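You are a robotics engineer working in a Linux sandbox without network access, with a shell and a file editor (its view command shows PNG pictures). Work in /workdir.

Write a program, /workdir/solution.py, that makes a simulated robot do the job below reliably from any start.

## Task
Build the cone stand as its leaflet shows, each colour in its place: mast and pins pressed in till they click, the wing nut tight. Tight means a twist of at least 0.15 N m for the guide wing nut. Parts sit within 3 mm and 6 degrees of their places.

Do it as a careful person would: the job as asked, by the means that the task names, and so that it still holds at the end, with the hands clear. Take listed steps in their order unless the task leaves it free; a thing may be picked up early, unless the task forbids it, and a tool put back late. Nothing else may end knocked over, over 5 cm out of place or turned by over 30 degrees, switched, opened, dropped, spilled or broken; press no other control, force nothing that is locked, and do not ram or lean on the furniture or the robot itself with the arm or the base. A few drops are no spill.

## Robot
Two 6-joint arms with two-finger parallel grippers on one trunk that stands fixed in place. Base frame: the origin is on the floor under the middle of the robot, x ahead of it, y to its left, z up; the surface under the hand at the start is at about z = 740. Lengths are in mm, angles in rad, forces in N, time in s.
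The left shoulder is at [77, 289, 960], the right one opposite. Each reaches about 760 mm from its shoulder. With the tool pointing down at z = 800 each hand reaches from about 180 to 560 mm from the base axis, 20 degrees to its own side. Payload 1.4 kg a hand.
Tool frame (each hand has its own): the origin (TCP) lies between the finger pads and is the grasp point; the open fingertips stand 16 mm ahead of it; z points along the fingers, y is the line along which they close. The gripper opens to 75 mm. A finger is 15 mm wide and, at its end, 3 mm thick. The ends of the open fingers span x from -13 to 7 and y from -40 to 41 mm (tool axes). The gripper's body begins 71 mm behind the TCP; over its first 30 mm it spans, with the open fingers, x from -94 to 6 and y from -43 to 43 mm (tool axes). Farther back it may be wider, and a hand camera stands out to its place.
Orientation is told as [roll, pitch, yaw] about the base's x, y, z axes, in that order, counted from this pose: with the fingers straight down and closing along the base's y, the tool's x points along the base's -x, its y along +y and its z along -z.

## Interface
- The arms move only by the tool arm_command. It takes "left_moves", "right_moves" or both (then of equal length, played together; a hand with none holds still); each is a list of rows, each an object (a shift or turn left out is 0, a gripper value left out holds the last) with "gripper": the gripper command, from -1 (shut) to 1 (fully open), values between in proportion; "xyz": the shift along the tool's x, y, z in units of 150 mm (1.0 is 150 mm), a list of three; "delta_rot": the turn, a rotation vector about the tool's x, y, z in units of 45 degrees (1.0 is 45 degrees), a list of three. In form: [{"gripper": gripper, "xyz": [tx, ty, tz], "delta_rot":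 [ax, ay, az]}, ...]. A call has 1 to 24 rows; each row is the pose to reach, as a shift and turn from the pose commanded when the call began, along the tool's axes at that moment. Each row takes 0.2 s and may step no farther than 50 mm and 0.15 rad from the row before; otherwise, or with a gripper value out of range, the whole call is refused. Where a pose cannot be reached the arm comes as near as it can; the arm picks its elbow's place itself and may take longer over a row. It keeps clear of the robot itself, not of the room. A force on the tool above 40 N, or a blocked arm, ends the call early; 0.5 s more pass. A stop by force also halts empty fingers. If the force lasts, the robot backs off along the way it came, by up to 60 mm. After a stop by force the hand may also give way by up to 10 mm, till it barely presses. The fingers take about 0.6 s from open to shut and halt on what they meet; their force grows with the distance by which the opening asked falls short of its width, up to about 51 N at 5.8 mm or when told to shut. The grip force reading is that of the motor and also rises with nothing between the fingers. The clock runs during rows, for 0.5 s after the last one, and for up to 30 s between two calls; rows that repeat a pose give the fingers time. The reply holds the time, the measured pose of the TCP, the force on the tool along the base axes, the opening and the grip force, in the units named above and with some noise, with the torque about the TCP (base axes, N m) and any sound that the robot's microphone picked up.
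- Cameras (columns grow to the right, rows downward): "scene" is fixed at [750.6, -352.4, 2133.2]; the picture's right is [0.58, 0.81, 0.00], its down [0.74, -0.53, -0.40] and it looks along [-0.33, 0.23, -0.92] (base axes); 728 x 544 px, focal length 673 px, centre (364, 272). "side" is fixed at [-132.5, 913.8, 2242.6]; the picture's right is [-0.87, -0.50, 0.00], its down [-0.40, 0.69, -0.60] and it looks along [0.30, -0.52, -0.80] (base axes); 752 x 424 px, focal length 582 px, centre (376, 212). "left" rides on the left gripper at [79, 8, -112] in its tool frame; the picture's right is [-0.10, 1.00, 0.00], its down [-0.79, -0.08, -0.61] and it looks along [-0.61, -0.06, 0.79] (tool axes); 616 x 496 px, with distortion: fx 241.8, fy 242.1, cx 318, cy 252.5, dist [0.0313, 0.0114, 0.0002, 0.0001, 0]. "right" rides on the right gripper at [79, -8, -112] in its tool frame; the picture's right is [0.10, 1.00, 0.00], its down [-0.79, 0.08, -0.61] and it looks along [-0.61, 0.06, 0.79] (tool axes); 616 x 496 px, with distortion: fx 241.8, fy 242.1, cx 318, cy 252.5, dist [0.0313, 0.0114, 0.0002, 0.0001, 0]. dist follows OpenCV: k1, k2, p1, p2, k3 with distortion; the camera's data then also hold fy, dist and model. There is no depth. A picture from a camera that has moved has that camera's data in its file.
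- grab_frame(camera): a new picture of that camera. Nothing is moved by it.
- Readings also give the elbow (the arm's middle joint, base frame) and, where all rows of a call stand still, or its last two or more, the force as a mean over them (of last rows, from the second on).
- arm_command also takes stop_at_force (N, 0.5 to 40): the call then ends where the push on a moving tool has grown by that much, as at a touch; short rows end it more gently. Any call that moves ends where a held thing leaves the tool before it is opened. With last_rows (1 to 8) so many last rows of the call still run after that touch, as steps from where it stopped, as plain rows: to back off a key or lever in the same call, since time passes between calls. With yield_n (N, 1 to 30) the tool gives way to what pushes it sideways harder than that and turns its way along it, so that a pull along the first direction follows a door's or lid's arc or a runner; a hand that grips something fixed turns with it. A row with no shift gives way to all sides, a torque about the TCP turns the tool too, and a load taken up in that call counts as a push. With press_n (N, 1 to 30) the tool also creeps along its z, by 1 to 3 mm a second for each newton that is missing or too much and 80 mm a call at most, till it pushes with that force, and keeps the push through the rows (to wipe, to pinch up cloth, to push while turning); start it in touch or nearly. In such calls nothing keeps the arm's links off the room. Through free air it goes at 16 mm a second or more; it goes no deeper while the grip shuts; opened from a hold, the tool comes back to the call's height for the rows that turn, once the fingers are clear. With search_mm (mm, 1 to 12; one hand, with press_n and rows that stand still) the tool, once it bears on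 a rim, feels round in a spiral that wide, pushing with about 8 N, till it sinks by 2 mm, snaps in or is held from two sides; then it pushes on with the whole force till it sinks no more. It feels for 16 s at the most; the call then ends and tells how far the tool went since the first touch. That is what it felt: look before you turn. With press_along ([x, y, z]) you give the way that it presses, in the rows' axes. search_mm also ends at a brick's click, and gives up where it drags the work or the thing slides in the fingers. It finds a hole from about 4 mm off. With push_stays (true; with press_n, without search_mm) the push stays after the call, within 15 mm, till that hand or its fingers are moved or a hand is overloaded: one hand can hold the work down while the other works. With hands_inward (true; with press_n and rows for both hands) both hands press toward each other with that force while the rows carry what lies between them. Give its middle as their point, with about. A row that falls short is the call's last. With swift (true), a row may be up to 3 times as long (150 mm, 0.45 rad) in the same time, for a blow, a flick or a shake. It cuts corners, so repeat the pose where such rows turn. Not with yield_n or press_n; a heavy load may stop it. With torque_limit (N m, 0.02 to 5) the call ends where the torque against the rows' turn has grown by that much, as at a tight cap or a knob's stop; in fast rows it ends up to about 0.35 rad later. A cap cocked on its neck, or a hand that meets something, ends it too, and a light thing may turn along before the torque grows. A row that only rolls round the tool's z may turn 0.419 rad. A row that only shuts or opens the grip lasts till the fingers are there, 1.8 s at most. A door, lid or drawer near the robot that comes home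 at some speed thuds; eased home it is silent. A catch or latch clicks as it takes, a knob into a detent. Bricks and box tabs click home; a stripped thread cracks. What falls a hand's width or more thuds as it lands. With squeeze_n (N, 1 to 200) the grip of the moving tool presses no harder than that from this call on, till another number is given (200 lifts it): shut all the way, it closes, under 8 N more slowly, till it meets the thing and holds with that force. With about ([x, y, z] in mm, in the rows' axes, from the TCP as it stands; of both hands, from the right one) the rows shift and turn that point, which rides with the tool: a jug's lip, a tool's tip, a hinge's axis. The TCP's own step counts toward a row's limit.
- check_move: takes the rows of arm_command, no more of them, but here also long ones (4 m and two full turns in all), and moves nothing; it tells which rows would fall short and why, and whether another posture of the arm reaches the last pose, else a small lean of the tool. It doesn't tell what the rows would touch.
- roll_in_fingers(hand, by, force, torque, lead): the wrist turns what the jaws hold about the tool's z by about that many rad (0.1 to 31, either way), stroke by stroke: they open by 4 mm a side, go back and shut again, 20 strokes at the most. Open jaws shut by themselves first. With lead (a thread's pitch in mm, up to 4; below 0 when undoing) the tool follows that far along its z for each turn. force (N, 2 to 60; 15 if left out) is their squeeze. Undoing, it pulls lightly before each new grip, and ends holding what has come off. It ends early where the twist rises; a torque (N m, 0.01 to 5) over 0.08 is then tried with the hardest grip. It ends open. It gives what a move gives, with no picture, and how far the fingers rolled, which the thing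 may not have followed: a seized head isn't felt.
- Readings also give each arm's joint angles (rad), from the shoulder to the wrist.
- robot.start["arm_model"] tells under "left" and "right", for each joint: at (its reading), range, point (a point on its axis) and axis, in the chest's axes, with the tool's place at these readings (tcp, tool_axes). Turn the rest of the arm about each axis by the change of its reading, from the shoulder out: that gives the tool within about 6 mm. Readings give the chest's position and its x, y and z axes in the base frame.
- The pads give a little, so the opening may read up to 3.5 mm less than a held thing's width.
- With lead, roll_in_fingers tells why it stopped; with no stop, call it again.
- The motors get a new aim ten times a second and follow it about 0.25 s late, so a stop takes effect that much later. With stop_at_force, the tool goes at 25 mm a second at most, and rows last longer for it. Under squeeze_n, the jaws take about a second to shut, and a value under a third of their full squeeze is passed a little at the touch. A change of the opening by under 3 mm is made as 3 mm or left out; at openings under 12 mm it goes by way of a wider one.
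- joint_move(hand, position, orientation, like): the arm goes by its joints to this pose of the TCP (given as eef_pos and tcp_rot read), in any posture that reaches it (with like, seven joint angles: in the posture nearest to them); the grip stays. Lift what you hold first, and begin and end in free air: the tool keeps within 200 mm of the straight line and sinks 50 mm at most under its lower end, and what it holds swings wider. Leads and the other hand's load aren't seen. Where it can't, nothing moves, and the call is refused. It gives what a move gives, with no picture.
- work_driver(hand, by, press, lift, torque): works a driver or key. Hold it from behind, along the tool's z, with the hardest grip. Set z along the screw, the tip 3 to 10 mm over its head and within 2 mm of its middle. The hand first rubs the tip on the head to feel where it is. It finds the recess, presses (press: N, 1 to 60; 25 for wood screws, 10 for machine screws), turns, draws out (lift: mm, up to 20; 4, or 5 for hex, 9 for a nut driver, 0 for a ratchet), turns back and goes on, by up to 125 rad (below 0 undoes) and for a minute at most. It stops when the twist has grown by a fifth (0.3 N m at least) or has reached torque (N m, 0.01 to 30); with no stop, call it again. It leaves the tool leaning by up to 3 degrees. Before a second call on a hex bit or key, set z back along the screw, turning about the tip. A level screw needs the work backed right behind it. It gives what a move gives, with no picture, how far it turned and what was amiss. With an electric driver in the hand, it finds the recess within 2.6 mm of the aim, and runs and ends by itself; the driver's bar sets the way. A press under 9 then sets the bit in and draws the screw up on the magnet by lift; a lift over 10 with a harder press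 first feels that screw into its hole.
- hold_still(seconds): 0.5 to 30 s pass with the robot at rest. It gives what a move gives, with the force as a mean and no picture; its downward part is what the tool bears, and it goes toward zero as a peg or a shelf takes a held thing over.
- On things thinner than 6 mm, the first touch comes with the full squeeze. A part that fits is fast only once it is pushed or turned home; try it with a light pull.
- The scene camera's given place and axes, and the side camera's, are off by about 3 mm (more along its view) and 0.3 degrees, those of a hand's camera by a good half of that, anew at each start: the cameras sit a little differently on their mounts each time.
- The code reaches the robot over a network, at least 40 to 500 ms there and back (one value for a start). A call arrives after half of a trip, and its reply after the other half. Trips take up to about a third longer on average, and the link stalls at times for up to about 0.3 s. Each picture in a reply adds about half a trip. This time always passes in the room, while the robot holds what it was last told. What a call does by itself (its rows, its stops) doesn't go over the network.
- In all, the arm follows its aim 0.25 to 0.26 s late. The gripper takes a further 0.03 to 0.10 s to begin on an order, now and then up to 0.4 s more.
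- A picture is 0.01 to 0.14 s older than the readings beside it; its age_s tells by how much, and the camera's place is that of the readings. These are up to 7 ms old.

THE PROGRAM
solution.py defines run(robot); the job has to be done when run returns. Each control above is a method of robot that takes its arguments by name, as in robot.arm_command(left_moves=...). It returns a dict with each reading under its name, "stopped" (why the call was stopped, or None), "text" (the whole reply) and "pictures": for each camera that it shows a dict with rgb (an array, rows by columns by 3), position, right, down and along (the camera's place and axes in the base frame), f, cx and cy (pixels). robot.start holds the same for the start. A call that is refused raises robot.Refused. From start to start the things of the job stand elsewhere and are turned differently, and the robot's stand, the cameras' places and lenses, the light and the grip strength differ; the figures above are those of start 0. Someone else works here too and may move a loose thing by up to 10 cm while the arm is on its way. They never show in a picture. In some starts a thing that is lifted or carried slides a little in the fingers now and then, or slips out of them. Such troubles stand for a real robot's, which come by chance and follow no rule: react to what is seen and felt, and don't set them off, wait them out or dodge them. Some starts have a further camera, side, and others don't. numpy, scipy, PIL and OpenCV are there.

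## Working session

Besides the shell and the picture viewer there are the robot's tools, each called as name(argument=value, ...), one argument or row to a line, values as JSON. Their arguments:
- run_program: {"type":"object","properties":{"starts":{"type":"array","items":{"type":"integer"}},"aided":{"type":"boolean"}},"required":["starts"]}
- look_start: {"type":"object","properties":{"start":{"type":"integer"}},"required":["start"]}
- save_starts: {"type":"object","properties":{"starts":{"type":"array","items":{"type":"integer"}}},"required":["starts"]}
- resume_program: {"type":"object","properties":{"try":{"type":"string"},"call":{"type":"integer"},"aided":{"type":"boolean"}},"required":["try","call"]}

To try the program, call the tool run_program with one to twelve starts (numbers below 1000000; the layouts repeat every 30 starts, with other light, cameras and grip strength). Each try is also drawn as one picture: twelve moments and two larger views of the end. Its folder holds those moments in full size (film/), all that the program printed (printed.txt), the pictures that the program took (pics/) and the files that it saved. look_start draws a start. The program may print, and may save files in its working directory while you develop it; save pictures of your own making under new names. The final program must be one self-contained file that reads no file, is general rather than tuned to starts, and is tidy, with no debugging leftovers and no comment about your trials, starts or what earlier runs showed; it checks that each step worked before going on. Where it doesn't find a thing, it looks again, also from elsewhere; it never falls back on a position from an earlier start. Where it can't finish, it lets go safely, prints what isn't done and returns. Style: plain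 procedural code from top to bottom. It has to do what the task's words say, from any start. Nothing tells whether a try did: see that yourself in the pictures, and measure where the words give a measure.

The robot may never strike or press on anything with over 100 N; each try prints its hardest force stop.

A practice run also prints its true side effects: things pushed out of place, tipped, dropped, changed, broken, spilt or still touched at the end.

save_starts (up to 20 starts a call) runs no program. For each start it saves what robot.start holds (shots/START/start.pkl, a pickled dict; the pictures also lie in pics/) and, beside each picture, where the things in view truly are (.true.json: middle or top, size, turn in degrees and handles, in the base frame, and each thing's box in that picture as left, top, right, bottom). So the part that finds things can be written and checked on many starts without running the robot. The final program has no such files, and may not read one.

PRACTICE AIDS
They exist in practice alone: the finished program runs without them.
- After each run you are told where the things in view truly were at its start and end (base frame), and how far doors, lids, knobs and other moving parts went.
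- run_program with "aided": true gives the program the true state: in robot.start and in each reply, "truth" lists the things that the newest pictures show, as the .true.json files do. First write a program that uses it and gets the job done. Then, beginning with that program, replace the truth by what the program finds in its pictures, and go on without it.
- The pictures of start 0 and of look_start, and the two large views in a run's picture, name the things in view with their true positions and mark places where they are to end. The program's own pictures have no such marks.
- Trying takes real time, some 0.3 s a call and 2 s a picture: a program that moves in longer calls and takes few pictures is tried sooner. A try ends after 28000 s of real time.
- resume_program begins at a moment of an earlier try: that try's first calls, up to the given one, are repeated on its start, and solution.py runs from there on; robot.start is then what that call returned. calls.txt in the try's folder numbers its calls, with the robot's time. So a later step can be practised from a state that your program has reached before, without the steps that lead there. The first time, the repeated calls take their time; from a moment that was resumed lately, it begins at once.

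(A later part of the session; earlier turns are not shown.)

```bash
cd /workdir; sed -n 401,731p src/c_vision.py
```

```text
    """For each pose, up to 1, whether the shape's edges are there."""
    views = inverse(picture.pose) @ poses
    samples, facing = outline(shape, inverse(views)[:, :3, 3], 1 + len(shape.edges) // 160)
    points = apply(views, samples[..., :3])
    pixels = project(picture, points)
    along = project(picture, apply(views, samples[..., :3] + samples[..., 3:])) - pixels
    length = np.linalg.norm(along, axis=-1) + 1e-6
    edge = read_at(grain(picture, blur), pixels)
    agrees = (edge[..., 0] * (along[..., 1] ** 2 - along[..., 0] ** 2) - 2 * edge[..., 1] * along[..., 0] * along[..., 1])
    weight = facing * np.sqrt(length)
    counts = weight * in_sight(picture, points, pixels) * ~read_at(picture.taken, pixels)
    return np.sum(counts * np.clip(agrees / length ** 2, -0.3, 1), 1) / (weight.sum(1) + 1e-6)


def mark_taken(picture, things):
    """Marks the pixels that these things account for. A deck stays free but for its edges."""
    taken = np.zeros(picture.depth.shape, np.uint8)
    for thing in things:
        view = inverse(picture.pose) @ pose(thing)
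        if thing.model.deck:
            samples, facing = outline(thing.model, inverse(view)[:3, 3])
            ends = apply(view, samples[facing, None, :3] + samples[facing, None, 3:] * np.array([[-0.5], [0.5]]))
            cv2.polylines(taken, project(picture, ends[ends[:, 0, Z] > 20]).round().astype(np.int32), False, 1, 2)
        for _, corners in thing.model.solids[bool(thing.model.deck):]:
            points = apply(view, corners + 8 * (thing.kind in ROUGH) * np.sign(corners - corners.mean(0)))
            if points[:, Z].min() > 20:
                hull = cv2.convexHull(project(picture, points).round().astype(np.int32))
                cv2.fillConvexPoly(taken, hull, 1)
                cv2.polylines(taken, [hull], True, 1, 2)
    picture.taken = taken > 0


def blur_for(picture, place, spread):
    """The blur that suits a search with this spread in mm."""
    pixels = spread * picture.lens.f[0] / np.linalg.norm(place - picture.pose[:3, 3])
    return (0, 1, 2, 4, 8)[np.searchsorted((1.2, 2.5, 5, 10), pixels)]


def match(pictures, shape, poses, spread=0.0):
    scores = 0
    for picture in pictures:
        blur = blur_for(picture, poses[0, :3, 3], spread)
        scores += in_lots(lambda lot: 0.5 * colour_match(picture, shape, lot, blur // 2) + edge_match(picture, shape, lot, blur), poses)
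    return scores / len(pictures)


def climb(score, spread, rounds=6, count=120):
    """The step, drawn ever more narrowly from this spread (a matrix), that scores best."""
    best = np.zeros(len(spread))
    for scale in np.geomspace(1, 0.06, rounds):
        steps = best + scale * world.random.normal(size=(count, spread.shape[1])) @ spread.T
        steps[0] = best
        scores = score(steps, scale)
        order = np.argsort(-scores)
        best = steps[order[:1 if scale < 0.07 else 4]].mean(0)
    return best, scores[order[0]]


def root(cov):
    values, vectors = np.linalg.eigh(cov)
    return vectors * np.sqrt(np.maximum(values, 0))


def nudge(rows, step):
    """Corrects the filter's values, not its doubts, so that these rows make that step."""
    correct(world.cov @ rows.T @ np.linalg.lstsq(rows @ world.cov @ rows.T, step, rcond=1e-12)[0])


def aim_roughly(picture):
    """Finds the pose of a camera that may be off by many pixels."""
    rows = sway(picture.camera)
    spread = root(rows @ world.cov @ rows.T)
    angle = np.linalg.norm(spread[3:5]) + np.linalg.norm(spread[:2]) / 400
    if angle * picture.lens.f[0] < 5:
        return
    mark_taken(picture, ())
    marks = [(thing, inverse(picture.pose) @ pose(thing)) for thing in known()
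             if thing.kind not in ('table', 'pin', 'washer', 'nut') and thing.model.paint]

    def score(steps, scale):
        cameras = picture.pose @ inverse(step_pose(steps))
        return sum(match([picture], thing.model, cameras @ view, 0.6 * scale * angle * np.linalg.norm(view[:3, 3]))
                   for thing, view in marks)

    nudge(rows, climb(score, spread, rounds=7, count=200)[0])
    picture.pose = pose(picture.camera)


def home_in(thing, pictures, sigmas, about=np.eye(4)):
    """If the thing matches the pictures clearly better close by, moves it there and loosens its pose. Returns the best match."""
    start = pose(thing) @ about
    for picture in pictures:
        mark_taken(picture, ())
    reach = np.linalg.norm(sigmas[:3]) + 0.5 * np.linalg.norm(sigmas[3:]) * thing.model.radius

    def score(steps, scale):
        return (match(pictures, thing.model, start @ step_pose(steps) @ inverse(about), 0.4 * reach * scale)
                - 0.004 * np.sum(np.square(steps / (sigmas + 1e-9)), 1))

    step, best = climb(score, np.diag(sigmas), rounds=8)
    gain = best - score(np.zeros((1, 6)), 0.06)[0]
    log('  home', thing.kind, '%.2f gain %.2f' % (best, gain), step / doubt(1, 1))
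    if gain > 0.08:
        thing.local = thing.local @ about @ step_pose(step) @ inverse(about)
        loosen(thing, 0.6 * sigmas, about)
    return best


def edge_peaks(picture, pixels, normals, reach):
    """Offsets and strengths of the three clearest edges along each normal."""
    steps = np.arange(-2 * reach - 4, 2 * reach + 5) * 0.5
    profile = 0
    for aside in (-1, 0, 1):
        at = (pixels[:, None] + steps[:, None] * normals[:, None] + aside * normals[:, None, ::-1] * (-1, 1)).astype(np.float32)
        profile = profile + cv2.remap(picture.rgb, at[..., 0], at[..., 1], cv2.INTER_CUBIC, borderMode=cv2.BORDER_REPLICATE) / 3
    taps = np.arange(-3, 4) * 0.5
    kernel = taps * np.exp(-taps ** 2 / 0.845)
    slope = np.linalg.norm(cv2.filter2D(profile, -1, (kernel / (kernel @ taps))[None].astype(np.float32)), axis=2)[:, 3:-3]
    before, here, after = slope[:, :-2], slope[:, 1:-1], slope[:, 2:]
    peaks = np.where((here > before) & (here >= after), here, 0)
    offsets = steps[4:-4] + 0.25 * (before - after) / np.minimum(before - 2 * here + after, -1e-6)
    order = np.argsort(-peaks, 1)[:, :3]
    return np.take_along_axis(offsets, order, 1), np.take_along_axis(peaks, order, 1)


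def trace(sight):
    """Pixels, normals and weights of a sight's samples, and how they move with the thing's pose."""
    view = sight.view @ step_pose(sight.step)
    points = sight.samples[:, :3]
    seen = apply(view, points)
    pixels = project(sight.picture, seen)
    along = project(sight.picture, apply(view, points + sight.samples[:, 3:])) - pixels
    normals = unit(along[:, ::-1] * (1, -1))
    moves = np.stack([np.sum((project(sight.picture, seen + 0.01 * axis) - pixels) * normals, 1) / 0.01
                      for axis in view[:3, :3].T], 1)
    sight.pixels, sight.normals, sight.weights = pixels, normals, np.minimum(np.linalg.norm(along, axis=1) / 2, 1)
    sight.moves = np.hstack([moves, np.cross(points, moves)])


def sights_of(picture, things):
    """The edges that the picture should show, thing by thing."""
    eye = picture.pose[:3, 3]
    marks = [(thing, pose(thing), sway(thing), np.eye(4)) for thing in things]
    arm = world.arms.get(picture.name)
    if arm and not arm.load and arm.opening > 20:
        marks += [(tip, pose(arm.tool), sway(arm.tool), tip.local) for tip in arm.fingers]
    sights = []
    for thing, T, rows, inner in marks:
        view = inverse(picture.pose) @ T
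        samples, facing = outline(thing.model, inverse(view @ inner)[:3, 3])
        samples = np.hstack([apply(inner, samples[:, :3]), samples[:, 3:] @ inner[:3, :3].T])
        if thing.kind != 'finger':
            seen = apply(view, samples[:, :3])
            facing &= in_sight(picture, seen, project(picture, seen)) & (abs(apply(T, samples[:, :3])[:, Z] - TABLE + 14) > 15.3)
        if facing.sum() >= 8:
            sights.append(Record(picture=picture, thing=thing, view=view, samples=samples[facing], step=np.zeros(6),
                                 rows=rows - carry_over(view) @ sway(picture.camera), points=apply(T, samples[facing, :3])))
    if not sights:
        return []
    points = np.vstack([sight.points for sight in sights])
    covered = np.any([hidden_by(thing, eye, points, 0.4) for thing in known()], 0)
    for sight, lost in zip(sights, np.split(covered, np.cumsum([len(sight.points) for sight in sights]))):
        sight.samples = sight.samples[~lost]
    return [sight for sight in sights if len(sight.samples) >= 8]


def sight_floor(sight):
    """The doubt that stays however many samples agree, since light and blur shift whole edges."""
    centre = sight.samples[:, :3].mean(0)
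    ray = centre - inverse(sight.view)[:3, 3]
    distance = np.linalg.norm(ray)
    spread = sight.pixels - sight.pixels.mean(0)
    size, width = np.sqrt(np.mean(spread ** 2)) + 1, np.mean(abs(np.sum(spread * sight.normals, 1))) + 1
    axes = shift(*centre)
    axes[:3, :3] = np.linalg.svd(ray[None])[2][::-1].T
    axes[:3, X] *= np.linalg.det(axes[:3, :3])
    across = distance / sight.picture.lens.f[0]
    floor = carry_over(inverse(axes)) * 0.2 * np.array([across, across, distance / width, 2 / size, 2 / size, 0.7 / size])
    return floor @ floor.T


def fit(pictures, things=None, trial=False):
    """Fits the filter to pictures of one moment, unless it is a trial. Returns for each thing how well and how much it was seen."""
    things = known() if things is None else things
    sights = [sight for picture in pictures for sight in sights_of(picture, [t for t in things if t.kind not in ROUGH])]
    if not sights:
        return {}
    rows = np.vstack([sight.rows for sight in sights])
    prior = rows @ world.cov @ rows.T
    for i, sight in enumerate(sights):
        sight.block = slice(6 * i, 6 * i + 6)
        trace(sight)
        prior[sight.block, sight.block] += sight_floor(sight)
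        sight.spread = np.sqrt(np.sum(sight.moves @ prior[sight.block, sight.block] * sight.moves, 1)).clip(0.5, 5)
        sight.trusted = True
    scales = [scale for scale in (1, 0.6, 0.35, 0.2) if scale * max(sight.spread.max() for sight in sights) > 0.8] + [0, 0]
    for last, scale in enumerate(scales, 1 - len(scales)):
        for sight in sights:
            trace(sight)
            sight.kernel = np.maximum(scale * sight.spread, 0.55)[:, None]
            offsets, strengths = edge_peaks(sight.picture, sight.pixels, sight.normals, int(2 * sight.kernel.max() + 1.5))
            sight.offsets = offsets + (sight.moves @ sight.step)[:, None]
            sight.merits = np.clip((strengths - 3) / 10, 0, 1) * strengths / np.maximum(strengths[:, :1], 1e-6)
        for _ in range(3):
            certainty, pull = np.zeros(prior.shape), np.zeros(len(prior))
            for sight in sights:
                odds = sight.merits * np.exp(-0.5 * ((sight.offsets - (sight.moves @ sight.step)[:, None]) / sight.kernel) ** 2)
                odds /= odds.sum(1, keepdims=True) + 0.1
                sight.quality = odds.sum(1) @ sight.weights / (sight.weights.sum() + 1e-6)
                sight.trusted &= last < 0 or sight.quality > 0.33
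                weights = sight.trusted * 0.3 * sight.weights / sight.kernel[:, 0] ** 2
                certainty[sight.block, sight.block] = sight.moves.T @ (sight.moves * (weights * odds.sum(1))[:, None])
                pull[sight.block] = sight.moves.T @ (weights * np.sum(odds * sight.offsets, 1))
            system = np.eye(len(prior)) + certainty @ prior
            lever = np.linalg.solve(system, pull)
            for sight in sights:
                sight.step = prior[sight.block] @ lever
    if not trial:
        gain = world.cov @ rows.T
        correct(gain @ lever)
        world.cov -= gain @ np.linalg.solve(system, certainty) @ gain.T
        world.cov = (world.cov + world.cov.T) / 2
    verdicts = {}
    for picture in pictures:
        picture.pose, picture.sights = pose(picture.camera), [sight for sight in sights if sight.picture is picture]
    for sight in sights:
        good, amount = verdicts.get(sight.thing, (0, 0))
        verdicts[sight.thing] = (good + sight.quality * sight.weights.sum(), amount + sight.weights.sum())
    return {thing: (good / (amount + 1e-6), amount) for thing, (good, amount) in verdicts.items()}


ROUGH = ('table', 'leaflet', 'neighbours', 'trunk')


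# ---------------------------------------------------------------- searching

def floor_under(points, without=None):
    """The height of the table, or of the deck that lies on it, under these points."""
    height = np.full(points.shape[:-1], TABLE)
    for thing in known():
        if thing.model.deck and thing is not without:
            half_x, half_y, top = thing.model.deck
            local = apply(inverse(pose(thing)), points)
            height = np.where((abs(local[..., X]) < half_x) & (abs(local[..., Y]) < half_y), TABLE + top, height)
    return height


def laid_down(thing, poses):
    """The poses, raised or lowered till the thing touches what is under it."""
    skin = apply(poses, thing.model.skin)
    floor = TABLE if thing.model.deck or thing.kind in ROUGH else floor_under(skin, thing)
    return shift(z=np.max(floor - skin[..., Z], -1) - 30 * (thing.kind == 'table')) @ poses


def on_table(points, beyond=0.0):
    local = apply(inverse(pose(known('table')[0])), points)
    return (abs(local[..., X] - 415) < 407 + beyond) & (abs(local[..., Y] + 437) < 429 + beyond)


def search(thing, pictures, centre, radius, rests=None, yaws=None, seeds=6):
    """Looks for the thing lying about. Returns guesses (score, pose, doubts), the best one first."""
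    shape = thing.model
    centred = shift(*-shape.middle)
    pitch = float(np.clip(shape.radius / 9, 3, 12)) if thing.kind not in ('mast', 'guide', 'rack', 'pin') else 5.0
    x, y = np.meshgrid(*[np.arange(-r, r + 1, pitch) for r in np.broadcast_to(radius, 2)])
    places = np.c_[x.ravel(), y.ravel(), 0 * x.ravel()] + (*centre[:2], 0)
    fixture = shape.deck or thing.kind in ROUGH
    places = places if fixture else places[on_table(places, 15 * (pictures[-1].name != 'scene'))]
    places[:, Z] = TABLE if fixture else floor_under(places, thing)
    for picture in pictures:
        mark_taken(picture, [other for other in known() if other is not thing and other.kind not in ('table', 'neighbours')
                             and not (other.kind == 'rack' and thing.kind in ('mast', 'guide'))])
    found = []
    for rest in (shape.rests if rests is None else rests) if len(places) else ():
        period = 2 * np.pi / (1 if abs(rest[Z, Z]) < 0.999 else shape.repeats or 1e9)
        turns = np.arange(0, period, np.clip(1.3 * pitch / shape.radius, 3 * DEG, 20 * DEG)) if yaws is None else yaws
        lying = shift(z=-apply(rest @ centred, shape.skin)[:, Z].min() - 30 * (thing.kind == 'table')) @ rest @ centred
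        height = (lying @ np.r_[shape.middle, 1])[Z]
        fits = 0
        for picture in pictures:
            points = apply(inverse(picture.pose), places + (0, 0, height))
            pixels = project(picture, points)
            size = int(np.clip(0.3 * shape.radius * picture.lens.f[0] / np.abs(points[:, Z]).mean(), 2, 12))
            hints = cv2.dilate(likeness(picture, next(iter(shape.paint)), 1) * ~picture.taken, np.ones((size, size)))
            fits = fits + read_at(hints, pixels) * in_sight(picture, points, pixels)
        likely = places if fixture else places[fits > 0.4 * fits.max()]
        likely = likely[world.random.permutation(len(likely))[:6000]]
        for yaw in turns if len(likely) else ():
            poses = shift(*likely.T) @ turn(Z, yaw) @ lying
            scores = in_lots(lambda lot: sum(colour_match(picture, shape, lot, blur_for(picture, likely[0], pitch / 2), 24)
                                             for picture in pictures), poses)
            poses = poses[np.argsort(-scores)[:30 + 8000 // len(turns)]]
            scores = match(pictures, shape, poses, pitch / 2)
            found += [(scores[i], poses[i].copy(), rest, height) for i in np.argsort(-scores)[:3 + 40 // len(turns)]]
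    chosen = []
    for _, T, rest, height in sorted(found, key=lambda entry: -entry[0]):
        if len(chosen) < seeds and all(mismatch(shape, T, other) > 0.35 * min(shape.radius, 60) for other, _, _ in chosen):
            chosen.append((T, rest, height))
    return sorted((settle_guess(thing, pictures, *guess, pitch) for guess in chosen), key=lambda entry: -entry[0])


def mismatch(shape, A, B):
    """How far apart two poses of a shape are."""
    return np.linalg.norm(apply(A, shape.skin[::5]) - apply(B, shape.skin[::5]), axis=1).mean()


def settle_guess(thing, pictures, T, rest, height, pitch):
    """Refines a guess. A thing may lean where it lies at the edge of a deck."""
    shape = thing.model
    middle = shift(*apply(T, shape.middle[None])[0])
    around = floor_under(apply(T, shape.skin[None] + 4 * round_about(4)[:, None]), thing)
    leans = np.ptp(around) > 0 and not shape.deck and thing.kind not in ('mast', *ROUGH)
    spread = doubt((0.7 * pitch, 0.7 * pitch, 0), (10 * leans, 10 * leans, np.clip(50 * pitch / shape.radius, 2, 12)))

    def poses(steps):
        return laid_down(thing, middle @ step_pose(steps) @ inverse(middle) @ T)

    def score(steps, scale):
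        tried = poses(steps)
        centres = apply(tried, shape.middle[None])[:, 0]
        propped = np.maximum(centres[:, Z] - height - floor_under(centres, thing), 0) * leans
        unusual = 0.1 * (rest is not shape.rests[0] and thing.kind != 'nut')
        return match(pictures, shape, tried, 0.7 * pitch * scale) - unusual - 0.005 * propped - 0.08 * np.hypot(steps[:, 3], steps[:, 4])

    step, best = climb(score, np.diag(spread), rounds=12 if leans else 6)
    tilted = np.hypot(step[3], step[4]) > 5 * DEG
    step[3:5] *= tilted
    T = poses(step[None])[0]
    lean = 6 if tilted else 3 if leans or thing.kind == 'nut' else 0.15
    sigmas = doubt((2, 2, 0.1 + lean / 4), (lean, lean, np.clip(150 / shape.radius, 1, 6)))
    return best, T, np.concatenate([np.sqrt(T[:3, :3].T ** 2 @ half ** 2) for half in (sigmas[:3], sigmas[3:])])
```

```bash
cd /workdir; cat src/d_motion.py
```

```text
# ---------------------------------------------------------------- room to move

def gaps_to(thing, centres, radii):
    """The gap between a thing and each ball."""
    shape = thing.model
    local = apply(inverse(pose(thing)), centres)
    gaps = np.linalg.norm(local - shape.middle, axis=-1) - shape.radius
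    near = gaps - radii < 40
    gaps[near] = np.maximum.reduceat(local[near] @ shape.planes[:, :3].T - shape.planes[:, 3], shape.firsts, 1).min(1)
    return gaps - radii


def hand_gaps(arm, tools, opening, skip=(), other=True, berth=5.0):
    """The room round the hand and arm at each of these reachable tool poses. All but the fingers get a berth.
    The robot keeps the hand off its trunk by the readings, so these need room, too."""
    balls, joints = hand_balls(arm.hand, opening), joints_at(arm, tools)
    as_read = apply(links(arm.hand, readings_for(arm, joints), shift(*SHOULDER[arm.hand]))[6], balls[:, :3])
    trunk_gaps = gaps_to(*known('trunk'), as_read, balls[:, 3]).min(1) + 8 - 3.5 * berth - world.shyness
    balls[2 * len(FINGER_BALLS):, 3] += berth
    frames = true_links(arm, joints)
    hand, (centres, radii) = apply(tools, balls[:, :3]), arm_balls(frames)
    own = np.concatenate([apply(frames[0], COLUMN), apply(frames[1], LINK_BALLS[1][:, :3])], 1)
    gaps = (np.linalg.norm(hand[:, ::-3, None] - own[:, None], axis=3).min(2) - balls[::-3, 3]).min(1) - 62
    centres, radii = np.concatenate([hand, centres], 1), np.r_[balls[:, 3], radii + berth]
    return np.min([gaps, trunk_gaps, ball_gaps(arm, centres, radii, skip, other)], 0)


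def ball_gaps(arm, centres, radii, skip=(), other=True):
    gaps = np.full(len(centres), 40.0)
    low, high = centres.min((0, 1)) - 100, centres.max((0, 1)) + 100
    for thing in known():
        middle = apply(pose(thing), thing.model.middle[None])[0]
        if thing not in skip and np.linalg.norm(np.clip(middle, low, high) - middle) < thing.model.radius:
            gaps = np.minimum(gaps, gaps_to(thing, centres, radii).min(1))
    if other:
        others, sizes = robot_balls(world.arms[OTHER[arm.hand]])
        for centre, size in zip(others, sizes):
            if (centre > low).all() and (centre < high).all():
                gaps = np.minimum(gaps, (np.linalg.norm(centres - centre, axis=2) - radii).min(1) - size - 8)
    return gaps


def path_gaps(arm, joints):
    """The room round the arm and what it holds at each of these true joint angles."""
    tools = true_links(arm, joints)[6] @ arm.tool.local
    load = arm.load
    gaps = hand_gaps(arm, tools, arm.opening, (load,))
    if load:
        gaps = np.minimum(gaps, ball_gaps(arm, apply(tools @ load.local, load.model.skin), 0.0, (load,)))
    return gaps


def reach_room(arm, tools):
    return joint_room(readings_for(arm, joints_at(arm, tools)))


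def between(arm, a, b, step, turn_step):
    """Joint angles from a to b, so many that the tool and wrist step no farther than given."""
    tools = links(arm.hand, np.linspace(a, b, 13))[6]
    steps = pose_step(inverse(tools[:-1]) @ tools[1:])
    count = 12 * max(np.linalg.norm(steps[:, :3], axis=1).max() / step, np.linalg.norm(steps[:, 3:], axis=1).max() / turn_step)
    return np.linspace(a, b, int(max(count, abs(b - a).max() / turn_step)) + 2)[1:]


def route(arm, goal, margin=18.0):
    """Corners, as true joint angles, of a free way to the goal. Close to its ends less room will do."""
    start = true_joints(arm, arm.q)
    ends = np.array([start, goal])
    end_tools, end_gaps = links(arm.hand, ends)[6], path_gaps(arm, ends)

    def free(a, b):
        joints = between(arm, a, b, 14, 0.07)
        apart = inverse(end_tools)[:, None] @ links(arm.hand, joints)[6]
        distances = np.linalg.norm(apart[..., :3, 3], axis=-1) + 40 * np.linalg.norm(apart[..., :3, :3] - np.eye(3), axis=(2, 3))
        return (path_gaps(arm, joints) > np.minimum(margin, (end_gaps[:, None] - 2 + 0.15 * distances).min(0))).all()

    def exits(end, tool):
        count = 50
        rises = world.random.uniform((-150, -60, 0), (40, 60, 220), (count, 3)) * np.linspace(0.25, 1.2, count)[:, None]
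        rises[:4] = (0, 0, 40), (0, 0, 90), (-30, 0, 150), -80 * tool[:3, Z]
        pitches = world.random.uniform(0, 0.6, count) * (np.arange(count) >= 4)
        joints = np.vstack([np.r_[end[0], PARKED[1:]], solve_joints(arm.hand, shift(*rises.T) @ tool @ turn(Y, -pitches))])
        joints = joints[joint_room(joints) > 0.03]
        return joints[path_gaps(arm, joints) > margin / 2][:20]

    if free(start, goal):
        return [goal]
    nodes = np.vstack([ends, exits(start, end_tools[0]), exits(goal, end_tools[1])])
    lengths = np.linalg.norm(nodes[:, None] - nodes, axis=2) + 0.3
    lengths[0, 1] = lengths[1, 0] = np.inf
    cleared, failures = np.zeros(lengths.shape, bool), np.zeros(len(nodes))
    for _ in range(120):
        distances, previous = dijkstra(lengths + ~cleared * (failures[:, None] + failures), indices=1, return_predecessors=True)
        if np.isinf(distances[0]):
            break
        way = [0]
        while way[-1] != 1:
            way.append(previous[way[-1]])
        for i, j in zip(way, way[1:]):
            if not (cleared[i, j] or free(nodes[i], nodes[j])):
                lengths[i, j] = lengths[j, i] = np.inf
                failures[[i, j]] += 0.3
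                break
            cleared[i, j] = cleared[j, i] = True
        else:
            return list(nodes[way[1:]])
    return None


# ---------------------------------------------------------------- moving

FRICTION = np.array([[0.26, 0.1, 0.1, 0.3, 0.36, 0.28], [0, 0.065, 0.045, 0.15, 0, 0]]) * DEG  # idle, and per N m of load
STIFFNESS = np.array([80.0, 80, 80, 10, 10, 10])  # N m per rad
PARKED = np.array([-1.4, -0.5, 1.75, 1.0, np.pi / 2, 0.0])


def in_short_steps(arm, commands):
    """Steps that are too long for one row are halved."""
    chain = np.vstack([arm.q + arm.lead, commands])
    tools = links(arm.hand, chain)[6]
    steps = pose_step(inverse(tools[:-1]) @ tools[1:])
    long = (np.linalg.norm(steps[:, :3], axis=1) > 48) | (np.linalg.norm(steps[:, 3:], axis=1) > 0.145)
    if not long.any():
        return commands
    return in_short_steps(arm, np.insert(commands, np.flatnonzero(long), (chain[:-1] + chain[1:])[long] / 2, 0))


def rows_for(arm, commands, opening=None):
    """The rows of a call for these joint angles."""
    steps = pose_step(inverse(links(arm.hand, arm.q + arm.lead)[6]) @ links(arm.hand, commands)[6])
    rows = [{'xyz': (step[:3] / 150).tolist(), 'delta_rot': (step[3:] / (np.pi / 4)).tolist()} for step in steps]
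    if opening is not None:
        rows[0]['gripper'] = float(np.clip(opening / 37.5 - 1, -1, 1))
    return rows


def lose(thing, why):
    thing.last_seen, thing.misses = pose(thing)[:3, 3], 2
    thing.local, thing.parent, thing.model, thing.caught = None, None, MODELS[thing.kind], False
    for arm in world.arms.values():
        arm.load = None if arm.load is thing else arm.load
    raise Trouble(f'the {thing.kind} {why}')


def command(arm, commands, opening=None, **options):
    """One call. The lead is how far the command lies beyond the readings."""
    commands = in_short_steps(arm, commands)[:24]
    try:
        reply = note(world.robot.arm_command(**{arm.hand + '_moves': rows_for(arm, commands, opening)}, **options))
    except world.robot.Refused as refusal:
        raise Trouble(f'a move of the {arm.hand} arm was refused ({refusal})')
    world.clicks += 'snap' in reply['text'] or 'click' in reply['text']
    world.shyness += 3 * ("robot's body" in reply['text'])
    short = re.search(r'out of reach.*?row (\d+)', reply['text'])
    last = min(int(short.group(1)), len(commands)) - 1 if short else -1
    arm.lead = np.zeros(6) if reply['stopped'] else np.clip(commands[last], JOINT_LOW, JOINT_HIGH) - arm.q
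    reply['stopped'] = reply['stopped'] or bool(short)
    arm.droop = arm.droop * (not reply['stopped'])
    if arm.load and arm.opening < 0.4 * arm.width:
        world.slip = arm, arm.load
        lose(arm.load, 'has left the fingers')
    return reply


def bearing(arm, q, force):
    """How far each soft joint must be commanded ahead for the gripped point to push straight down with that force."""
    lever = links(arm.hand, q)[6][:3, :3] @ arm.grip_point
    return jacobian(arm.hand, q).T @ np.r_[0, 0, -force, np.cross(lever, (0, 0, -force))] / 1000 / STIFFNESS


def set_droop(arm, droop):
    """Counts so much of the way from the readings to the command as droop, and the rest as lead."""
    arm.lead, arm.droop = arm.lead + arm.droop - droop, droop


def play(arm, joints, opening=None, touching=False, force=0.0, far=False, **options):
    """Leads the arm through true joint angles, a row each, making up for friction and play. Ends at a stop.
    In free air, most of what the arm then falls short by is put down to its droop, but only a little of it close to the work."""
    for part in np.array_split(joints, 1 + (len(joints) - 1) // 20):
        before, slack, commands = true_joints(arm, arm.q), arm.slack, []
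        frictions = FRICTION[0] + FRICTION[1] * abs(weight_torques(arm.hand, part))
        lead = arm.lead
        for wanted, reading, friction in zip(part, readings_for(arm, part), frictions):
            lead = np.clip(lead + 3 * (wanted - before), -friction, friction)
            slack = np.clip(slack + (wanted - before) / (0.1 * DEG), -1, 1)
            commands.append(reading + lead + arm.errors[2] * (slack - arm.slack) + bearing(arm, reading, force))
            before = wanted
        reply = command(arm, np.array(commands), opening, **options)
        if reply['stopped']:
            arm.lead *= touching
            break
        if far:
            arm.lead, arm.droop = 0.7 * lead + 0.3 * arm.lead, np.zeros(6)
        elif not touching:
            set_droop(arm, np.clip(arm.droop + 0.7 * (arm.lead - lead), -2 * friction, 2 * friction))
    return reply


def push(arm, force, drop=0.0):
    """Pushes straight down from where the tool is, or from so much lower."""
    goal = arm.q + np.linalg.solve(jacobian(arm.hand, arm.q), (0, 0, -drop, 0, 0, 0)) + bearing(arm, arm.q, force)
    count = min(len(between(arm, arm.q + arm.lead, goal, 12, 0.05)), 20)
    return command(arm, np.vstack([np.linspace(arm.q + arm.lead, goal, count + 1)[1:], goal, goal]))


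def travel(arm, goal, opening=None):
    """Goes through free air to true joint angles."""
    for _ in range(3):
        corners = None if np.isnan(goal).any() else route(arm, goal) or route(arm, goal, 12) or route(arm, goal, 7)
        if corners is None:
            raise Trouble(f'no free way for the {arm.hand} arm')
        legs = [between(arm, a, b, 36, 0.11) for a, b in zip([true_joints(arm, arm.q)] + corners, corners)]
        if not play(arm, np.vstack([np.vstack([leg, leg[-1]]) for leg in legs]), opening, far=True)['stopped']:
            return
    raise Trouble(f'the {arm.hand} arm is held up')


def glide(arm, T, step=10.0, **options):
    """Moves the tool straight to T, or as far that way as the arm reaches."""
    here = pose(arm.tool)
    way = pose_step(inverse(here) @ T)
    count = int(max(np.linalg.norm(way[:3]) / step, np.linalg.norm(way[3:]) / (0.006 * step))) + 1
    joints = joints_at(arm, blend(here, T, np.arange(1, count + 1) / count))
    joints = joints[np.cumprod(joint_room(readings_for(arm, joints)) > -0.04) > 0]
    if not len(joints):
        raise Trouble(f'the {arm.hand} arm cannot reach')
    return play(arm, np.vstack([joints, joints[-1]]), **options)


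def settle(arm, T, point, slack, tries=4):
    """Glides to T again and again till a point of the tool is within the slack, given along the base's axes."""
    for _ in range(tries):
        off = apply(pose(arm.tool), point[None])[0] - apply(T, point[None])[0]
        log('      off', off)
        if np.linalg.norm(off / slack) < 1:
            return True
        glide(arm, T, 5)
    return False


def fold(arm, swing=-0.35):
    """Folds the arm up, swung outward at least so far."""
    if arm.q[0] > swing + 0.1 or abs(arm.q - PARKED)[1:].max() > 0.2:
        travel(arm, np.r_[swing, PARKED[1:]])


def make_way(arm):
    fold(world.arms[OTHER[arm.hand]])


# ---------------------------------------------------------------- looking

def sight_lines_free(eyes, points, arm):
    """For each eye, the share of the points that neither a thing nor this arm hides."""
    starts, ends = np.repeat(eyes, len(points), 0), np.tile(points, (len(eyes), 1))
    hidden = np.any([hidden_by(thing, starts, ends, 0.5) for thing in known()], 0)
    rays = ends - starts
    for centre, radius in zip(*robot_balls(arm)):
        nearest = np.clip(np.sum(rays * (centre - starts), 1) / np.sum(rays * rays, 1), 0, 1)
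        hidden |= np.linalg.norm(starts + nearest[:, None] * rays - centre, axis=1) < radius
    return 1 - hidden.reshape(len(eyes), -1).mean(1)


def view_poses(arm, point, distances, pitches):
    """Tool poses from which the hand's camera has the point in the clear part of its picture."""
    yaws, pitches, distances, rises = (a.ravel() for a in np.meshgrid(np.arange(0, 360, 15) * DEG, np.array(pitches) * DEG,
                                                                    distances, (0.25, 0.6)))
    seen = apply(world.cameras[arm.hand].local, unit(np.c_[0 * rises, -rises, 1 + 0 * rises]) * distances[:, None])
    tools = tool_pose(point, yaws, pitches) @ shift(*-seen.T)
    return tools[reach_room(arm, tools) > 0.08]


def look_at(arm, point, distance=200.0, unlike=(), steep=1.0):
    """Takes a picture of the place from a free spot, if it can from another direction than the given ones."""
    tools = view_poses(arm, point, distance * np.array([1, 1.25, 1.6]), (-15, 0, 15, 30, 45, 60))
    if not len(tools):
        return None
    eyes = (tools @ world.cameras[arm.hand].local)[:, :3, 3]
    sights = unit(eyes - point)
    joints = joints_at(arm, tools)
    costs = (np.linalg.norm(eyes - point, axis=1) / distance + 1.5 * abs(steep - sights[:, Z]) + 0.15 * abs(joints - arm.q).max(1)
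             - 2 * sight_lines_free(eyes, point + 12 * round_about(4) + (0, 0, 25 * (steep == 1)), world.arms[OTHER[arm.hand]]))
    for direction in unlike:
        costs += 3 * np.maximum(abs(sights @ direction) - 0.5, 0) ** 2 + 6 * np.maximum(sights @ direction - 0.85, 0)
    order = np.argsort(costs)[:200]
    for i in order[path_gaps(arm, joints[order]) > 25][:4]:
        if route(arm, joints[i]):
            travel(arm, joints[i])
            picture, = photograph(arm.hand)
            aim_roughly(picture)
            picture.direction = sights[i]
            return picture
    return None
```

```bash
cd /workdir; cat src/e_survey.py src/f_grasp.py
```

```text
# ---------------------------------------------------------------- finding everything

FAN = np.arange(-12, 13, 3) * DEG
ENOUGH = {'table': -1, 'leaflet': -1, 'rack': 0.25, 'nut': 0.35, 'dish': 0.6, 'white': 0.55, 'base': 0.65}
LOOSE = ('holder',) * 3 + ('dish',) * 3 + CONE_COLOURS + ('collar',)


def middle_of(thing):
    return apply(pose(thing), thing.model.middle[None])[0]


def level_axes(thing):
    """The base's axes at the thing's middle, counted in the thing's frame."""
    return inverse(pose(thing)) @ shift(*middle_of(thing))


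def find(thing, pictures, centre, radius, **options):
    """Searches for the thing and, if it is seen well enough, takes its pose into the filter."""
    thing.local = None
    guesses = search(thing, pictures, np.array(centre, float), radius, **options)
    guesses = [guess for guess in guesses if guess[0] > max(ENOUGH.get(thing.kind, 0.5), guesses[0][0] - 0.1)]

    def quality(guess):
        put_seen(thing, *guess[1:], pictures[-1].camera)
        return fit(pictures[-1:], [thing], trial=True).get(thing, (0.5, 0))[0]

    rated = [(guess, quality(guess)) for guess in guesses]
    rated = [(guess[0] + 0.5 * fits, guess) for guess, fits in rated if fits > 0.4 or thing.model.deck]
    thing.local, thing.misses = None, 0
    if rated:
        put_seen(thing, *max(rated, key=lambda entry: entry[0])[1][1:], pictures[-1].camera)
        fit(pictures[-1:], [thing])
    return bool(rated)


def find_missing(pictures):
    """Searches the pictures for everything whose place is not known."""
    middle = pose(world.base)[:3, 3]
    for thing in world.things:
        if thing.local is None and thing.kind in ('board', 'rack'):
            find(thing, pictures, middle + ((-60, -290, 0) if thing.kind == 'board' else (-160, 0, 0)), 100, yaws=FAN)
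            if thing.local is not None and thing.kind == 'board':
                stock_board(thing)
        elif thing.local is None and thing.kind in LOOSE + ('mast', 'guide'):
            find(thing, pictures, middle + (60, -20, 0), (330, 480), rests=thing.model.rests[:1])


def put_on_perch(thing):
    """Takes the thing to be on the peg, or in the seat, where it was left."""
    put(thing, thing.perch.local, doubt((1.2, 1.2, 0.5), 0.7), thing.perch.parent)
    attach(thing, None)


def stock_board(board):
    """Pins, pads and washer have their places on the board."""
    for kind, x, spread, z in (('pin', 135, 68, 22), ('pad', -30, 72, 17), ('washer', -110, 0, 17)):
        for y in {-spread, 0, spread}:
            thing = add_thing(kind)
            thing.perch = Record(parent=board, local=shift(x, y, z))
            put_on_perch(thing)


def first_look():
    """Finds what a picture from above shows."""
    world.base = add_thing('base')
    for _ in range(4):
        pictures = photograph('scene')
        if find(world.base, pictures, (500, 0), (170, 230), yaws=FAN):
            break
    else:
        raise Trouble('the base is not to be seen')
    middle = pose(world.base)[:3, 3]
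    table = add_thing('table')
    find(table, pictures, middle + (165, -215, 0), 48, yaws=[0.0])
    add_thing('neighbours', np.eye(4), parent=table)
    find(add_thing('leaflet'), pictures, middle + (250, 0, 0), (70, 90), yaws=FAN)
    for kind in ('board', 'rack', 'mast', 'guide', 'nut') + LOOSE:
        add_thing(kind)
    find_missing(pictures)


def relocate(fixture):
    """Moves the base, board or rack, with what stands on it, to where a picture from above shows it clearly better."""
    scene, now = photograph('scene'), pose(fixture)
    guesses = search(fixture, scene, middle_of(fixture), 110, yaws=np.arctan2(now[Y, X], now[X, X]) + 2 * FAN)
    fixture.misses = 0
    log('RELOCATE', fixture.kind, guesses[0][0], match(scene, fixture.model, now[None]))
    if guesses[0][0] > match(scene, fixture.model, now[None])[0] + 0.1:
        put_seen(fixture, *guesses[0][1:], scene[0].camera)
        fit(scene, [fixture])
        for thing in known():
            if thing.perch and thing.perch.parent is fixture:
                put_on_perch(thing)


def review(pictures):
    """Fits the pictures, and counts how often in a row a thing has not shown where it should. Returns what was seen."""
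    verdicts = fit(pictures)
    for thing, (quality, amount) in verdicts.items():
        if amount < 15 or thing.kind == 'finger' or thing.parent is not None:
            continue
        thing.misses = (thing.misses + (quality < 0.4)) * (quality < 0.55)
        if quality < 0.55:
            loosen(thing, doubt((1, 1, 0), (0, 0, 50 / thing.model.radius)), level_axes(thing))
        if thing.model.deck and thing.misses > 1:
            relocate(thing)
    return {thing for thing, (quality, amount) in verdicts.items() if quality > 0.45 and amount > 8}


def look_from_near(point, distance, unlike=(), steep=1.0):
    """Like look_at, with the nearer hand or else with the other one."""
    for hand in sorted(SIDE, key=lambda hand: -SIDE[hand] * point[Y]):
        make_way(world.arms[hand])
        picture = look_at(world.arms[hand], point, distance, unlike, steep)
        if picture:
            return picture
    return None


def look_closely(thing, unlike=()):
    """Fits the thing's pose to a close picture from aslant. Returns that picture if the thing shows well in it."""
    picture = look_from_near(middle_of(thing), max(135, 2 * thing.model.radius), unlike, steep=0.8)
    if not picture:
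        return None
    fit([picture], [other for other in known() if other is not thing])
    home_in(thing, [picture], doubt(1.2, min(8, 200 / thing.model.radius)), shift(*thing.model.middle))
    quality, amount = fit([picture], [thing]).get(thing, (0, 0))
    return picture if quality > (0.6 if thing.kind == 'nut' else 0.5) and amount > 35 else None


def examine(thing, point, radius):
    """Searches for a small thing from close above. A second picture, from the side, confirms it and tells how it leans."""
    thing.local = None
    above = look_from_near(point, max(150, 2 * thing.model.radius + 15, 2.2 * radius))
    if above:
        review([above])
    if above and find(thing, [above], point, radius, seeds=10):
        loosen(thing, doubt(0.5, min(5, 120 / thing.model.radius)), shift(*thing.model.middle))
        if look_closely(thing, [above.direction]):
            return True
    thing.local = None
    return False


def hunt(thing, everywhere):
    """Finds a lost thing: on its perch, at the likeliest spots in a picture from above, or else by going over the table."""
    log('HUNT', thing.kind)
    if thing.local is not None:
        thing.last_seen = middle_of(thing)
    thing.misses = 0
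    if thing.perch:
        put_on_perch(thing)
        picture = look_closely(thing)
        if picture and look_closely(thing, [picture.direction]):
            return True
    thing.local = None
    for arm in world.arms.values():
        fold(arm, PARKED[0])
    scene = photograph('scene')
    review(scene)
    middle = pose(world.base)[:3, 3]
    centre, radius = (middle + (0, -260, 0), (330, 260)) if thing.last_seen is None else (thing.last_seen, 160)
    area = (middle + (60, -20, 0), (330, 480)) if everywhere and thing.kind != 'nut' else (centre, radius)
    spots = []
    for _, T, _ in search(thing, scene, *area, rests=thing.model.rests[:2], seeds=25):
        spot = apply(T, thing.model.middle[None])[0]
        if len(spots) < 3 and all(np.linalg.norm(spot - other) > 60 for other in spots):
            spots.append(spot)
    sweep = np.array([(x, y, TABLE) for x in range(240, 700, 150) for y in range(-525, 530, 150)])
    sweep = sweep[on_table(sweep)]
    sweep = sweep[np.argsort(np.linalg.norm(sweep - centre, axis=1))][:None if everywhere else 1]
    found = any(examine(thing, *where) for where in [(spot, 35) for spot in spots] + [(spot, 90) for spot in sweep])
    thing.perch = None if found else thing.perch
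    return found


def match_ends(mast, pictures):
    """The mast's sides tell neither where it ends nor which way it points, so its ends are matched. Returns the change."""
    changes = np.vstack([way @ shift(z=np.arange(-70, 71)) for way in (UPRIGHT, shift(z=MAST_LENGTH) @ UPSIDE_DOWN)])
    for picture in pictures:
        mark_taken(picture, ())
    scores = match(pictures, MODELS['mast ends'], pose(mast) @ changes)
    log('ENDS', *['%.2f@%d' % (s.max(), s.argmax() - 70) for s in scores.reshape(2, -1)])
    attach(mast, None, changes[scores.argmax()])
    loosen(mast, doubt((0, 0, 1), 0))
    return changes[scores.argmax()]


def check_mast(mast):
    """Looks at both ends of the mast from close by, till they are where they are thought to be."""
    for _ in range(3):
        pictures = []
        for end in apply(pose(mast), np.outer((-8, MAST_LENGTH + 8), (0, 0, 1))):
            picture = look_from_near(end, 160)
            if picture:
                review([picture])
                pictures.append(picture)
        if not pictures or abs(match_ends(mast, pictures)[Z, 3]) < 5:
            return


def take_stock(kind):
    """Finds again whatever is no longer where it was. Returns the parts of this kind that are at hand."""
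    review(photograph('scene'))
    for thing in world.things:
        if thing.misses > 1 and not thing.built and not thing.caught:
            hunt(thing, everywhere=False)
    parts = [thing for thing in world.things if thing.kind == kind and not thing.built]
    if all(part.local is None for part in parts) and not any(hunt(part, everywhere=True) for part in parts[:1]):
        raise Trouble(f'no {kind} is to be seen')
    if kind == 'mast' and not parts[0].perch:
        check_mast(parts[0])
    return [part for part in parts if part.caught] or [part for part in parts if part.local is not None]


def survey():
    """Folds the arms away, finds the things from above and lets each hand's camera learn its arm's errors."""
    for arm in world.arms.values():
        start = true_joints(arm, arm.q)
        folded = np.r_[start[0], PARKED[1:]]
        play(arm, np.vstack([between(arm, start, folded, 36, 0.11), between(arm, folded, PARKED, 36, 0.11)]))
    first_look()
    middle = pose(world.base)[:3, 3]
    for hand, arm in world.arms.items():
        make_way(arm)
        directions = []
        for offset, distance in (((-20, 130, 0), 360), ((60, 240, 0), 280), ((-120, 100, 0), 260)):
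            picture = look_at(arm, middle + np.array(offset) * (1, SIDE[hand], 1), distance, directions)
            if picture:
                directions.append(picture.direction)
                review([picture])
                find_missing([picture])
    for thing in world.things:
        if thing.local is None and thing.kind in LOOSE + ('mast', 'guide'):
            thing.misses = 2


# ---------------------------------------------------------------- ways to hold the parts

def grips(points, pitches, ahead, width, spare, yaws=(0,), best=20, cost=0.0):
    """Grips on points of the part that lie so far ahead of the TCP. Rows of (tool pose, ahead, width, opening, cost)."""
    return [(tool_pose(point, yaw * DEG, pitch * DEG) @ shift(-0.1 * ahead, 0, -ahead), ahead, width, width + 2 * spare,
             cost + abs(pitch - best) / 100 + 0.03 * i)
            for i, point in enumerate(points) for yaw in yaws for pitch in pitches]


def spins(count):
    return turn(Z, np.arange(count) * 2 * np.pi / count)


def handling(holds, alike, squeeze, lift, entry, leeway=2.0, picks=None, press=0.0, slack=0.8, short=0.0, enough=5.0, pinch=0.0):
    """Alike are the turns that leave the part the same, picks those by which a grip may be turned to pick it up.
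    Lift frees the part from its peg, entry is how far it slides into its place, and press the force that it may need there.
    The hand can bring it to so far short of its place; from enough over that it finds its way by itself.
    A soft part is held with the fingers open by pinch."""
    poses, aheads, widths, openings, costs = map(np.array, zip(*holds))
    return Record(poses=poses, aheads=aheads, widths=widths, openings=openings, costs=costs, alike=alike, squeeze=squeeze, lift=lift,
                  entry=entry, leeway=leeway, picks=alike if picks is None else picks, press=press, slack=slack, short=short, enough=enough, pinch=pinch)


STEEP = range(-30, 66, 5)
FLIPPED = shift(z=14) @ UPSIDE_DOWN
SPOOL = handling(grips([(0, 0, 92)], range(-30, 96, 5), 2, 47, 12), spins(24), 20, 15, 70, slack=1.5, enough=21)
HANDLING = {
    'mast': handling(grips([(0, 0, z) for z in (85, 100, 115, 135, 150)], range(45, 96, 5), 7, 10, 9, best=60), spins(4), 200, 45, 35,
                     picks=np.vstack([spins(4) @ turn(Z, roll * DEG) for roll in (0, -8, 8, -16, 16)]), press=30),
    'collar': handling(grips([(0, 0, 9)], range(0, 101, 5), 10, 26, 8, best=45), spins(4), 12, 15, 45,
                       picks=np.vstack([way @ spins(4) @ turn(Z, off * DEG) for way in (UPRIGHT, FLIPPED) for off in (0, -14, 14)])),
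    'pin': handling(grips([(0, 0, 42), (0, 0, 60)], range(-30, 91, 5), 3, 5.8, 10), spins(24), 200, 25, 12, press=30),
    'dish': handling(grips([(0, 0, 12.5)], STEEP, 11, 17.4, 9), spins(24), 30, 15, 78, enough=23),
    'pad': handling(grips([(0, 0, 3)], STEEP, 8, 55, 6), spins(24), 30, 15, 68, leeway=1.2, slack=1.5, short=7, enough=2, pinch=50.5),
    'holder': handling(grips([(0, 0, 38)], range(-30, 121, 5), 5, 36.6, 10), spins(24), 25, 15, 62, enough=18),
    'gold': SPOOL, 'blue': SPOOL, 'white': SPOOL,
    'guide': handling(grips([(0, 0, 8)], STEEP, 9, 20, 8, yaws=(0, 180))
                      + grips([(-32, 0, 5), (-48, 0, 5)], STEEP, 10, 12, 8, yaws=(0, 180), cost=0.6), spins(1), 200, 25, 22, enough=6.5),
    'washer': handling([grip for pitch in STEEP for grip in grips([(0, 0, 2 + abs(pitch) / 35)], [pitch], 11, 18, 7)],
                       spins(24), 15, 15, 9, leeway=1.0, enough=6.5),
    'nut': handling([grip for spare, cost in ((6, 0), (3.5, 0.5))
                     for grip in grips([(0, 0, 12)], range(-90, 161, 10), 9, 34.7, spare, (90,), 30, cost)], spins(2), 30, 15, 8),
}
REACH_IN = 40.0
LET_GO = 8.0


def make_seat(kind, parent, local):
    """A place for a part, with the turns that will do there and the moves for which the hand needs room."""
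    how = HANDLING[kind]
    return Record(kind=kind, parent=parent, local=local, turn=UPRIGHT, turns=dict.fromkeys(SIDE, how.alike),
                  moves=shift(z=np.array([how.entry / 2, how.entry + 13])))


def seat_pose(seat):
    return pose(seat.parent) @ seat.local


def floor_lift(thing, T, tools, openings):
    """How far the tool must be raised for the fingertips to stay on the floor on which the thing lies at T."""
    underside = apply(T, thing.model.skin)[:, Z].min()
    lying = underside < floor_under(apply(T, thing.model.middle[None]), *known('rack'))[0] + 3
    tips = apply(tools, np.array([(-3, 0, 16), (6, 0, 16)]))[..., Z].min(-1) - abs(tools[..., Z, Y]) * (openings / 2 + 3.4)
    return lying * np.clip(underside + 0.8 - tips, 0, 10)


def holds_at(arm, thing, T, turns, moves, poses, openings, caution, press=0.0):
    """For each of these grips, the cost of holding the thing at T, turned in the best of these ways, and of moving it on."""
    if not len(turns):
        return Record(costs=np.full(len(poses), np.inf), turns=poses)
    kept = thing.local, thing.parent
    thing.local, thing.parent = T, None
    openings = np.tile(openings, len(turns))
    tools = (T @ turns[:, None] @ poses).reshape(-1, 4, 4)
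    tools = shift(z=floor_lift(thing, T, tools, openings)) @ tools
    way = np.stack([tools @ shift(z=-back) for back in (0, REACH_IN / 2, REACH_IN)]
                   + [shift(*T[:3, 3]) @ move @ shift(*-T[:3, 3]) @ tools for move in moves])
    room, slopes = reach_room(arm, way).min(0), abs(tools[:, Z, Y])
    gaps = np.where((room > 0.01 + 0.03 * caution) & (slopes < 0.55), 40.0, -10.0)
    for i, tried in enumerate(way):
        for opening in np.unique(openings):
            left = (gaps > 2 * caution - 2) & (openings == opening)
            if left.any():
                gaps[left] = np.minimum(gaps[left], hand_gaps(arm, tried[left], opening, (thing,) * (i > 2), False, 4 + 4 * caution))
    thing.local, thing.parent = kept
    joints = joints_at(arm, tools)
    bends = press / 1000 * np.linalg.norm(jacobian(arm.hand, joints)[:, Z] / STIFFNESS, axis=1)
    costs = (0.04 / (abs(room) + 0.03) + 1.5 / (np.maximum(gaps, 0) + 2) + 0.2 * abs(joints[:, 5]) + 2 * slopes
             + 6 * np.maximum(bends - 0.42, 0))
    costs = np.where(gaps > 2 * caution - 2, costs + world.variety * world.random.random(len(costs)), np.inf).reshape(len(turns), -1)
    return Record(costs=costs.min(0), turns=turns[costs.argmin(0)])


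def lift_for(thing):
    return HANDLING[thing.kind].lift + thing.caught * HANDLING[thing.kind].entry


def pick_holds(thing, T, caution):
    how = HANDLING[thing.kind]
    return {hand: holds_at(arm, thing, T, how.picks, [shift(z=lift_for(thing))], how.poses, how.openings, caution)
            for hand, arm in world.arms.items()}


def seat_holds(thing, seat, caution):
    how = HANDLING[thing.kind]
    return {hand: holds_at(arm, thing, seat_pose(seat), seat.turns[hand], seat.moves, how.poses, how.widths + LET_GO, caution, how.press)
            for hand, arm in world.arms.items()}


def present_hold(arm, T, turns, moves, caution):
    """The cost of bringing the load to T as it truly sits in the fingers, and the turn that suits best, or None."""
    holds = holds_at(arm, arm.load, T, turns, moves, inverse(arm.load.local)[None], [arm.width + LET_GO], caution)
    return Record(cost=holds.costs[0], turn=holds.turns[0]) if np.isfinite(holds.costs[0]) else None


def best_hold(thing, here, there, how=None):
    """The cheapest hand and grip that will do at both places, or None."""
    how = how or HANDLING[thing.kind]
    choices = [(here[hand].costs + there[hand].costs + how.costs, hand) for hand in SIDE]
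    costs, hand = min(choices, key=lambda choice: choice[0].min())
    i = costs.argmin()
    if np.isfinite(costs[i]):
        return Record(cost=costs[i], thing=thing, arm=world.arms[hand], how=how, grip=i, pick=here[hand].turns[i])
    return None


def free_spots(thing):
    """Spots on the table where the thing could be put down, those with the most room for a hand first."""
    reach = min(thing.model.radius, 45)
    x, y = np.meshgrid(np.arange(230, 620, 15), np.arange(-480, 481, 15))
    spots = np.c_[x.ravel(), y.ravel(), np.full(x.size, TABLE + 6)]
    around = spots + (1.5 * reach + 10) * round_about(8)[:, None]
    floors = floor_under(around)
    spots[:, Z] = floors[0] + 6
    spots = spots[on_table(around).all(0) & (np.ptp(floors, axis=0) == 0) & (floors[0] < TABLE + 10)]
    others = [other for other in known() if other.kind != 'table' and other is not thing]
    skins = np.vstack([apply(pose(other), other.model.skin) for other in others])
    low, high = (cKDTree(skins[skins[:, Z] > TABLE + z]).query(spots + (0, 0, 1.5 * z))[0] for z in (10, 60))
    handy = 2 * np.minimum(low - reach, 45) + 0.5 * np.minimum(high, 200) - 0.2 * abs(np.hypot(spots[:, X] - 60, abs(spots[:, Y]) - 300) - 320)
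    chosen = []
    for spot in spots[np.argsort(-handy)]:
        if len(chosen) < 12 and all(np.linalg.norm(spot - other) > 70 for other in chosen):
            chosen.append(spot)
    return chosen


def resting_poses(thing, spot):
    """The ways to lay the thing on that spot. Each comes with the poses in which it may come to rest."""
    shape = thing.model
    for rests in shape.layings:
        for yaw in np.arange(0, 360 // (shape.repeats or 360) if rests[0] is UPRIGHT else 360, 30) * DEG:
            poses = [laid_down(thing, shift(*spot) @ turn(Z, yaw) @ rest @ shift(*-shape.middle)) for rest in rests]
            skin = apply(poses[0], shape.skin)
            if ball_gaps(None, skin[None], 0.0, (thing, *known('table', 'board')), other=False)[0] > 12 and on_table(skin).all():
                yield poses


def plan_stop(thing, first_leg, seat, caution):
    """A place on the table from which the thing can be taken to its seat, in one leg or else in two.
    first_leg tells the hold by which it gets to a place. Returns that hold and the place, or None."""
    there = seat_holds(thing, seat, caution)
    if not any(np.isfinite(holds.costs).any() for holds in there.values()):
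        return None
    stops, plans = [], []
    for count, spot in enumerate(free_spots(thing)):
        for poses in resting_poses(thing, spot):
            holds = [pick_holds(thing, T, caution) for T in poses]
            first, lasts = first_leg(poses[0], holds[0]), [best_hold(thing, here, there) for here in holds]
            last = sum(last.cost if last else 20 for last in lasts) / len(lasts)
            stops.append(Record(pose=poses[0], holds=holds[0], first=first, last=last))
            if first and lasts[0]:
                plans.append((first.cost + last, first, poses[0]))
        if plans and count >= 2 and min(plan[0] for plan in plans) < 10:
            break
    if not plans:
        plans = [(stop.first.cost + onward.last, stop.first, stop.pose) for stop in stops if stop.first
                 for onward in stops if onward.last < 20 and best_hold(thing, stop.holds, onward.holds)]
    return min(plans, key=lambda plan: plan[0])[1:] if plans else None


def plan_pick(things, seat):
    """The hold that takes one of the things to the seat or, if none does that, to a place from which one does.
    Less room is put up with only where there is no other way. With no way at all, the things there are looked for anew."""
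    for caution in (1, 0.5, 0):
        there = seat_holds(things[0], seat, caution)
        heres = [pick_holds(thing, pose(thing), caution) for thing in things]
        direct = [hold for hold in (best_hold(thing, here, there) for thing, here in zip(things, heres)) if hold]
        if direct:
            return min(direct, key=lambda hold: hold.cost)
        cheapest = [min(holds.costs.min() for holds in here.values()) for here in heres]
        thing, here = things[np.argmin(cheapest)], heres[np.argmin(cheapest)]
        if caution < 1 and np.isfinite(min(cheapest)):
            plan = plan_stop(thing, lambda T, holds: best_hold(thing, here, holds), seat, caution)
            if plan:
                return plan[0]
    for other in known(*LOOSE, seat.kind):
        if not other.built and min(np.linalg.norm(middle_of(other) - middle_of(thing)) for thing in things) < 100:
            other.misses = 2
    raise Trouble(f'no way to take the {seat.kind} to its place')
```

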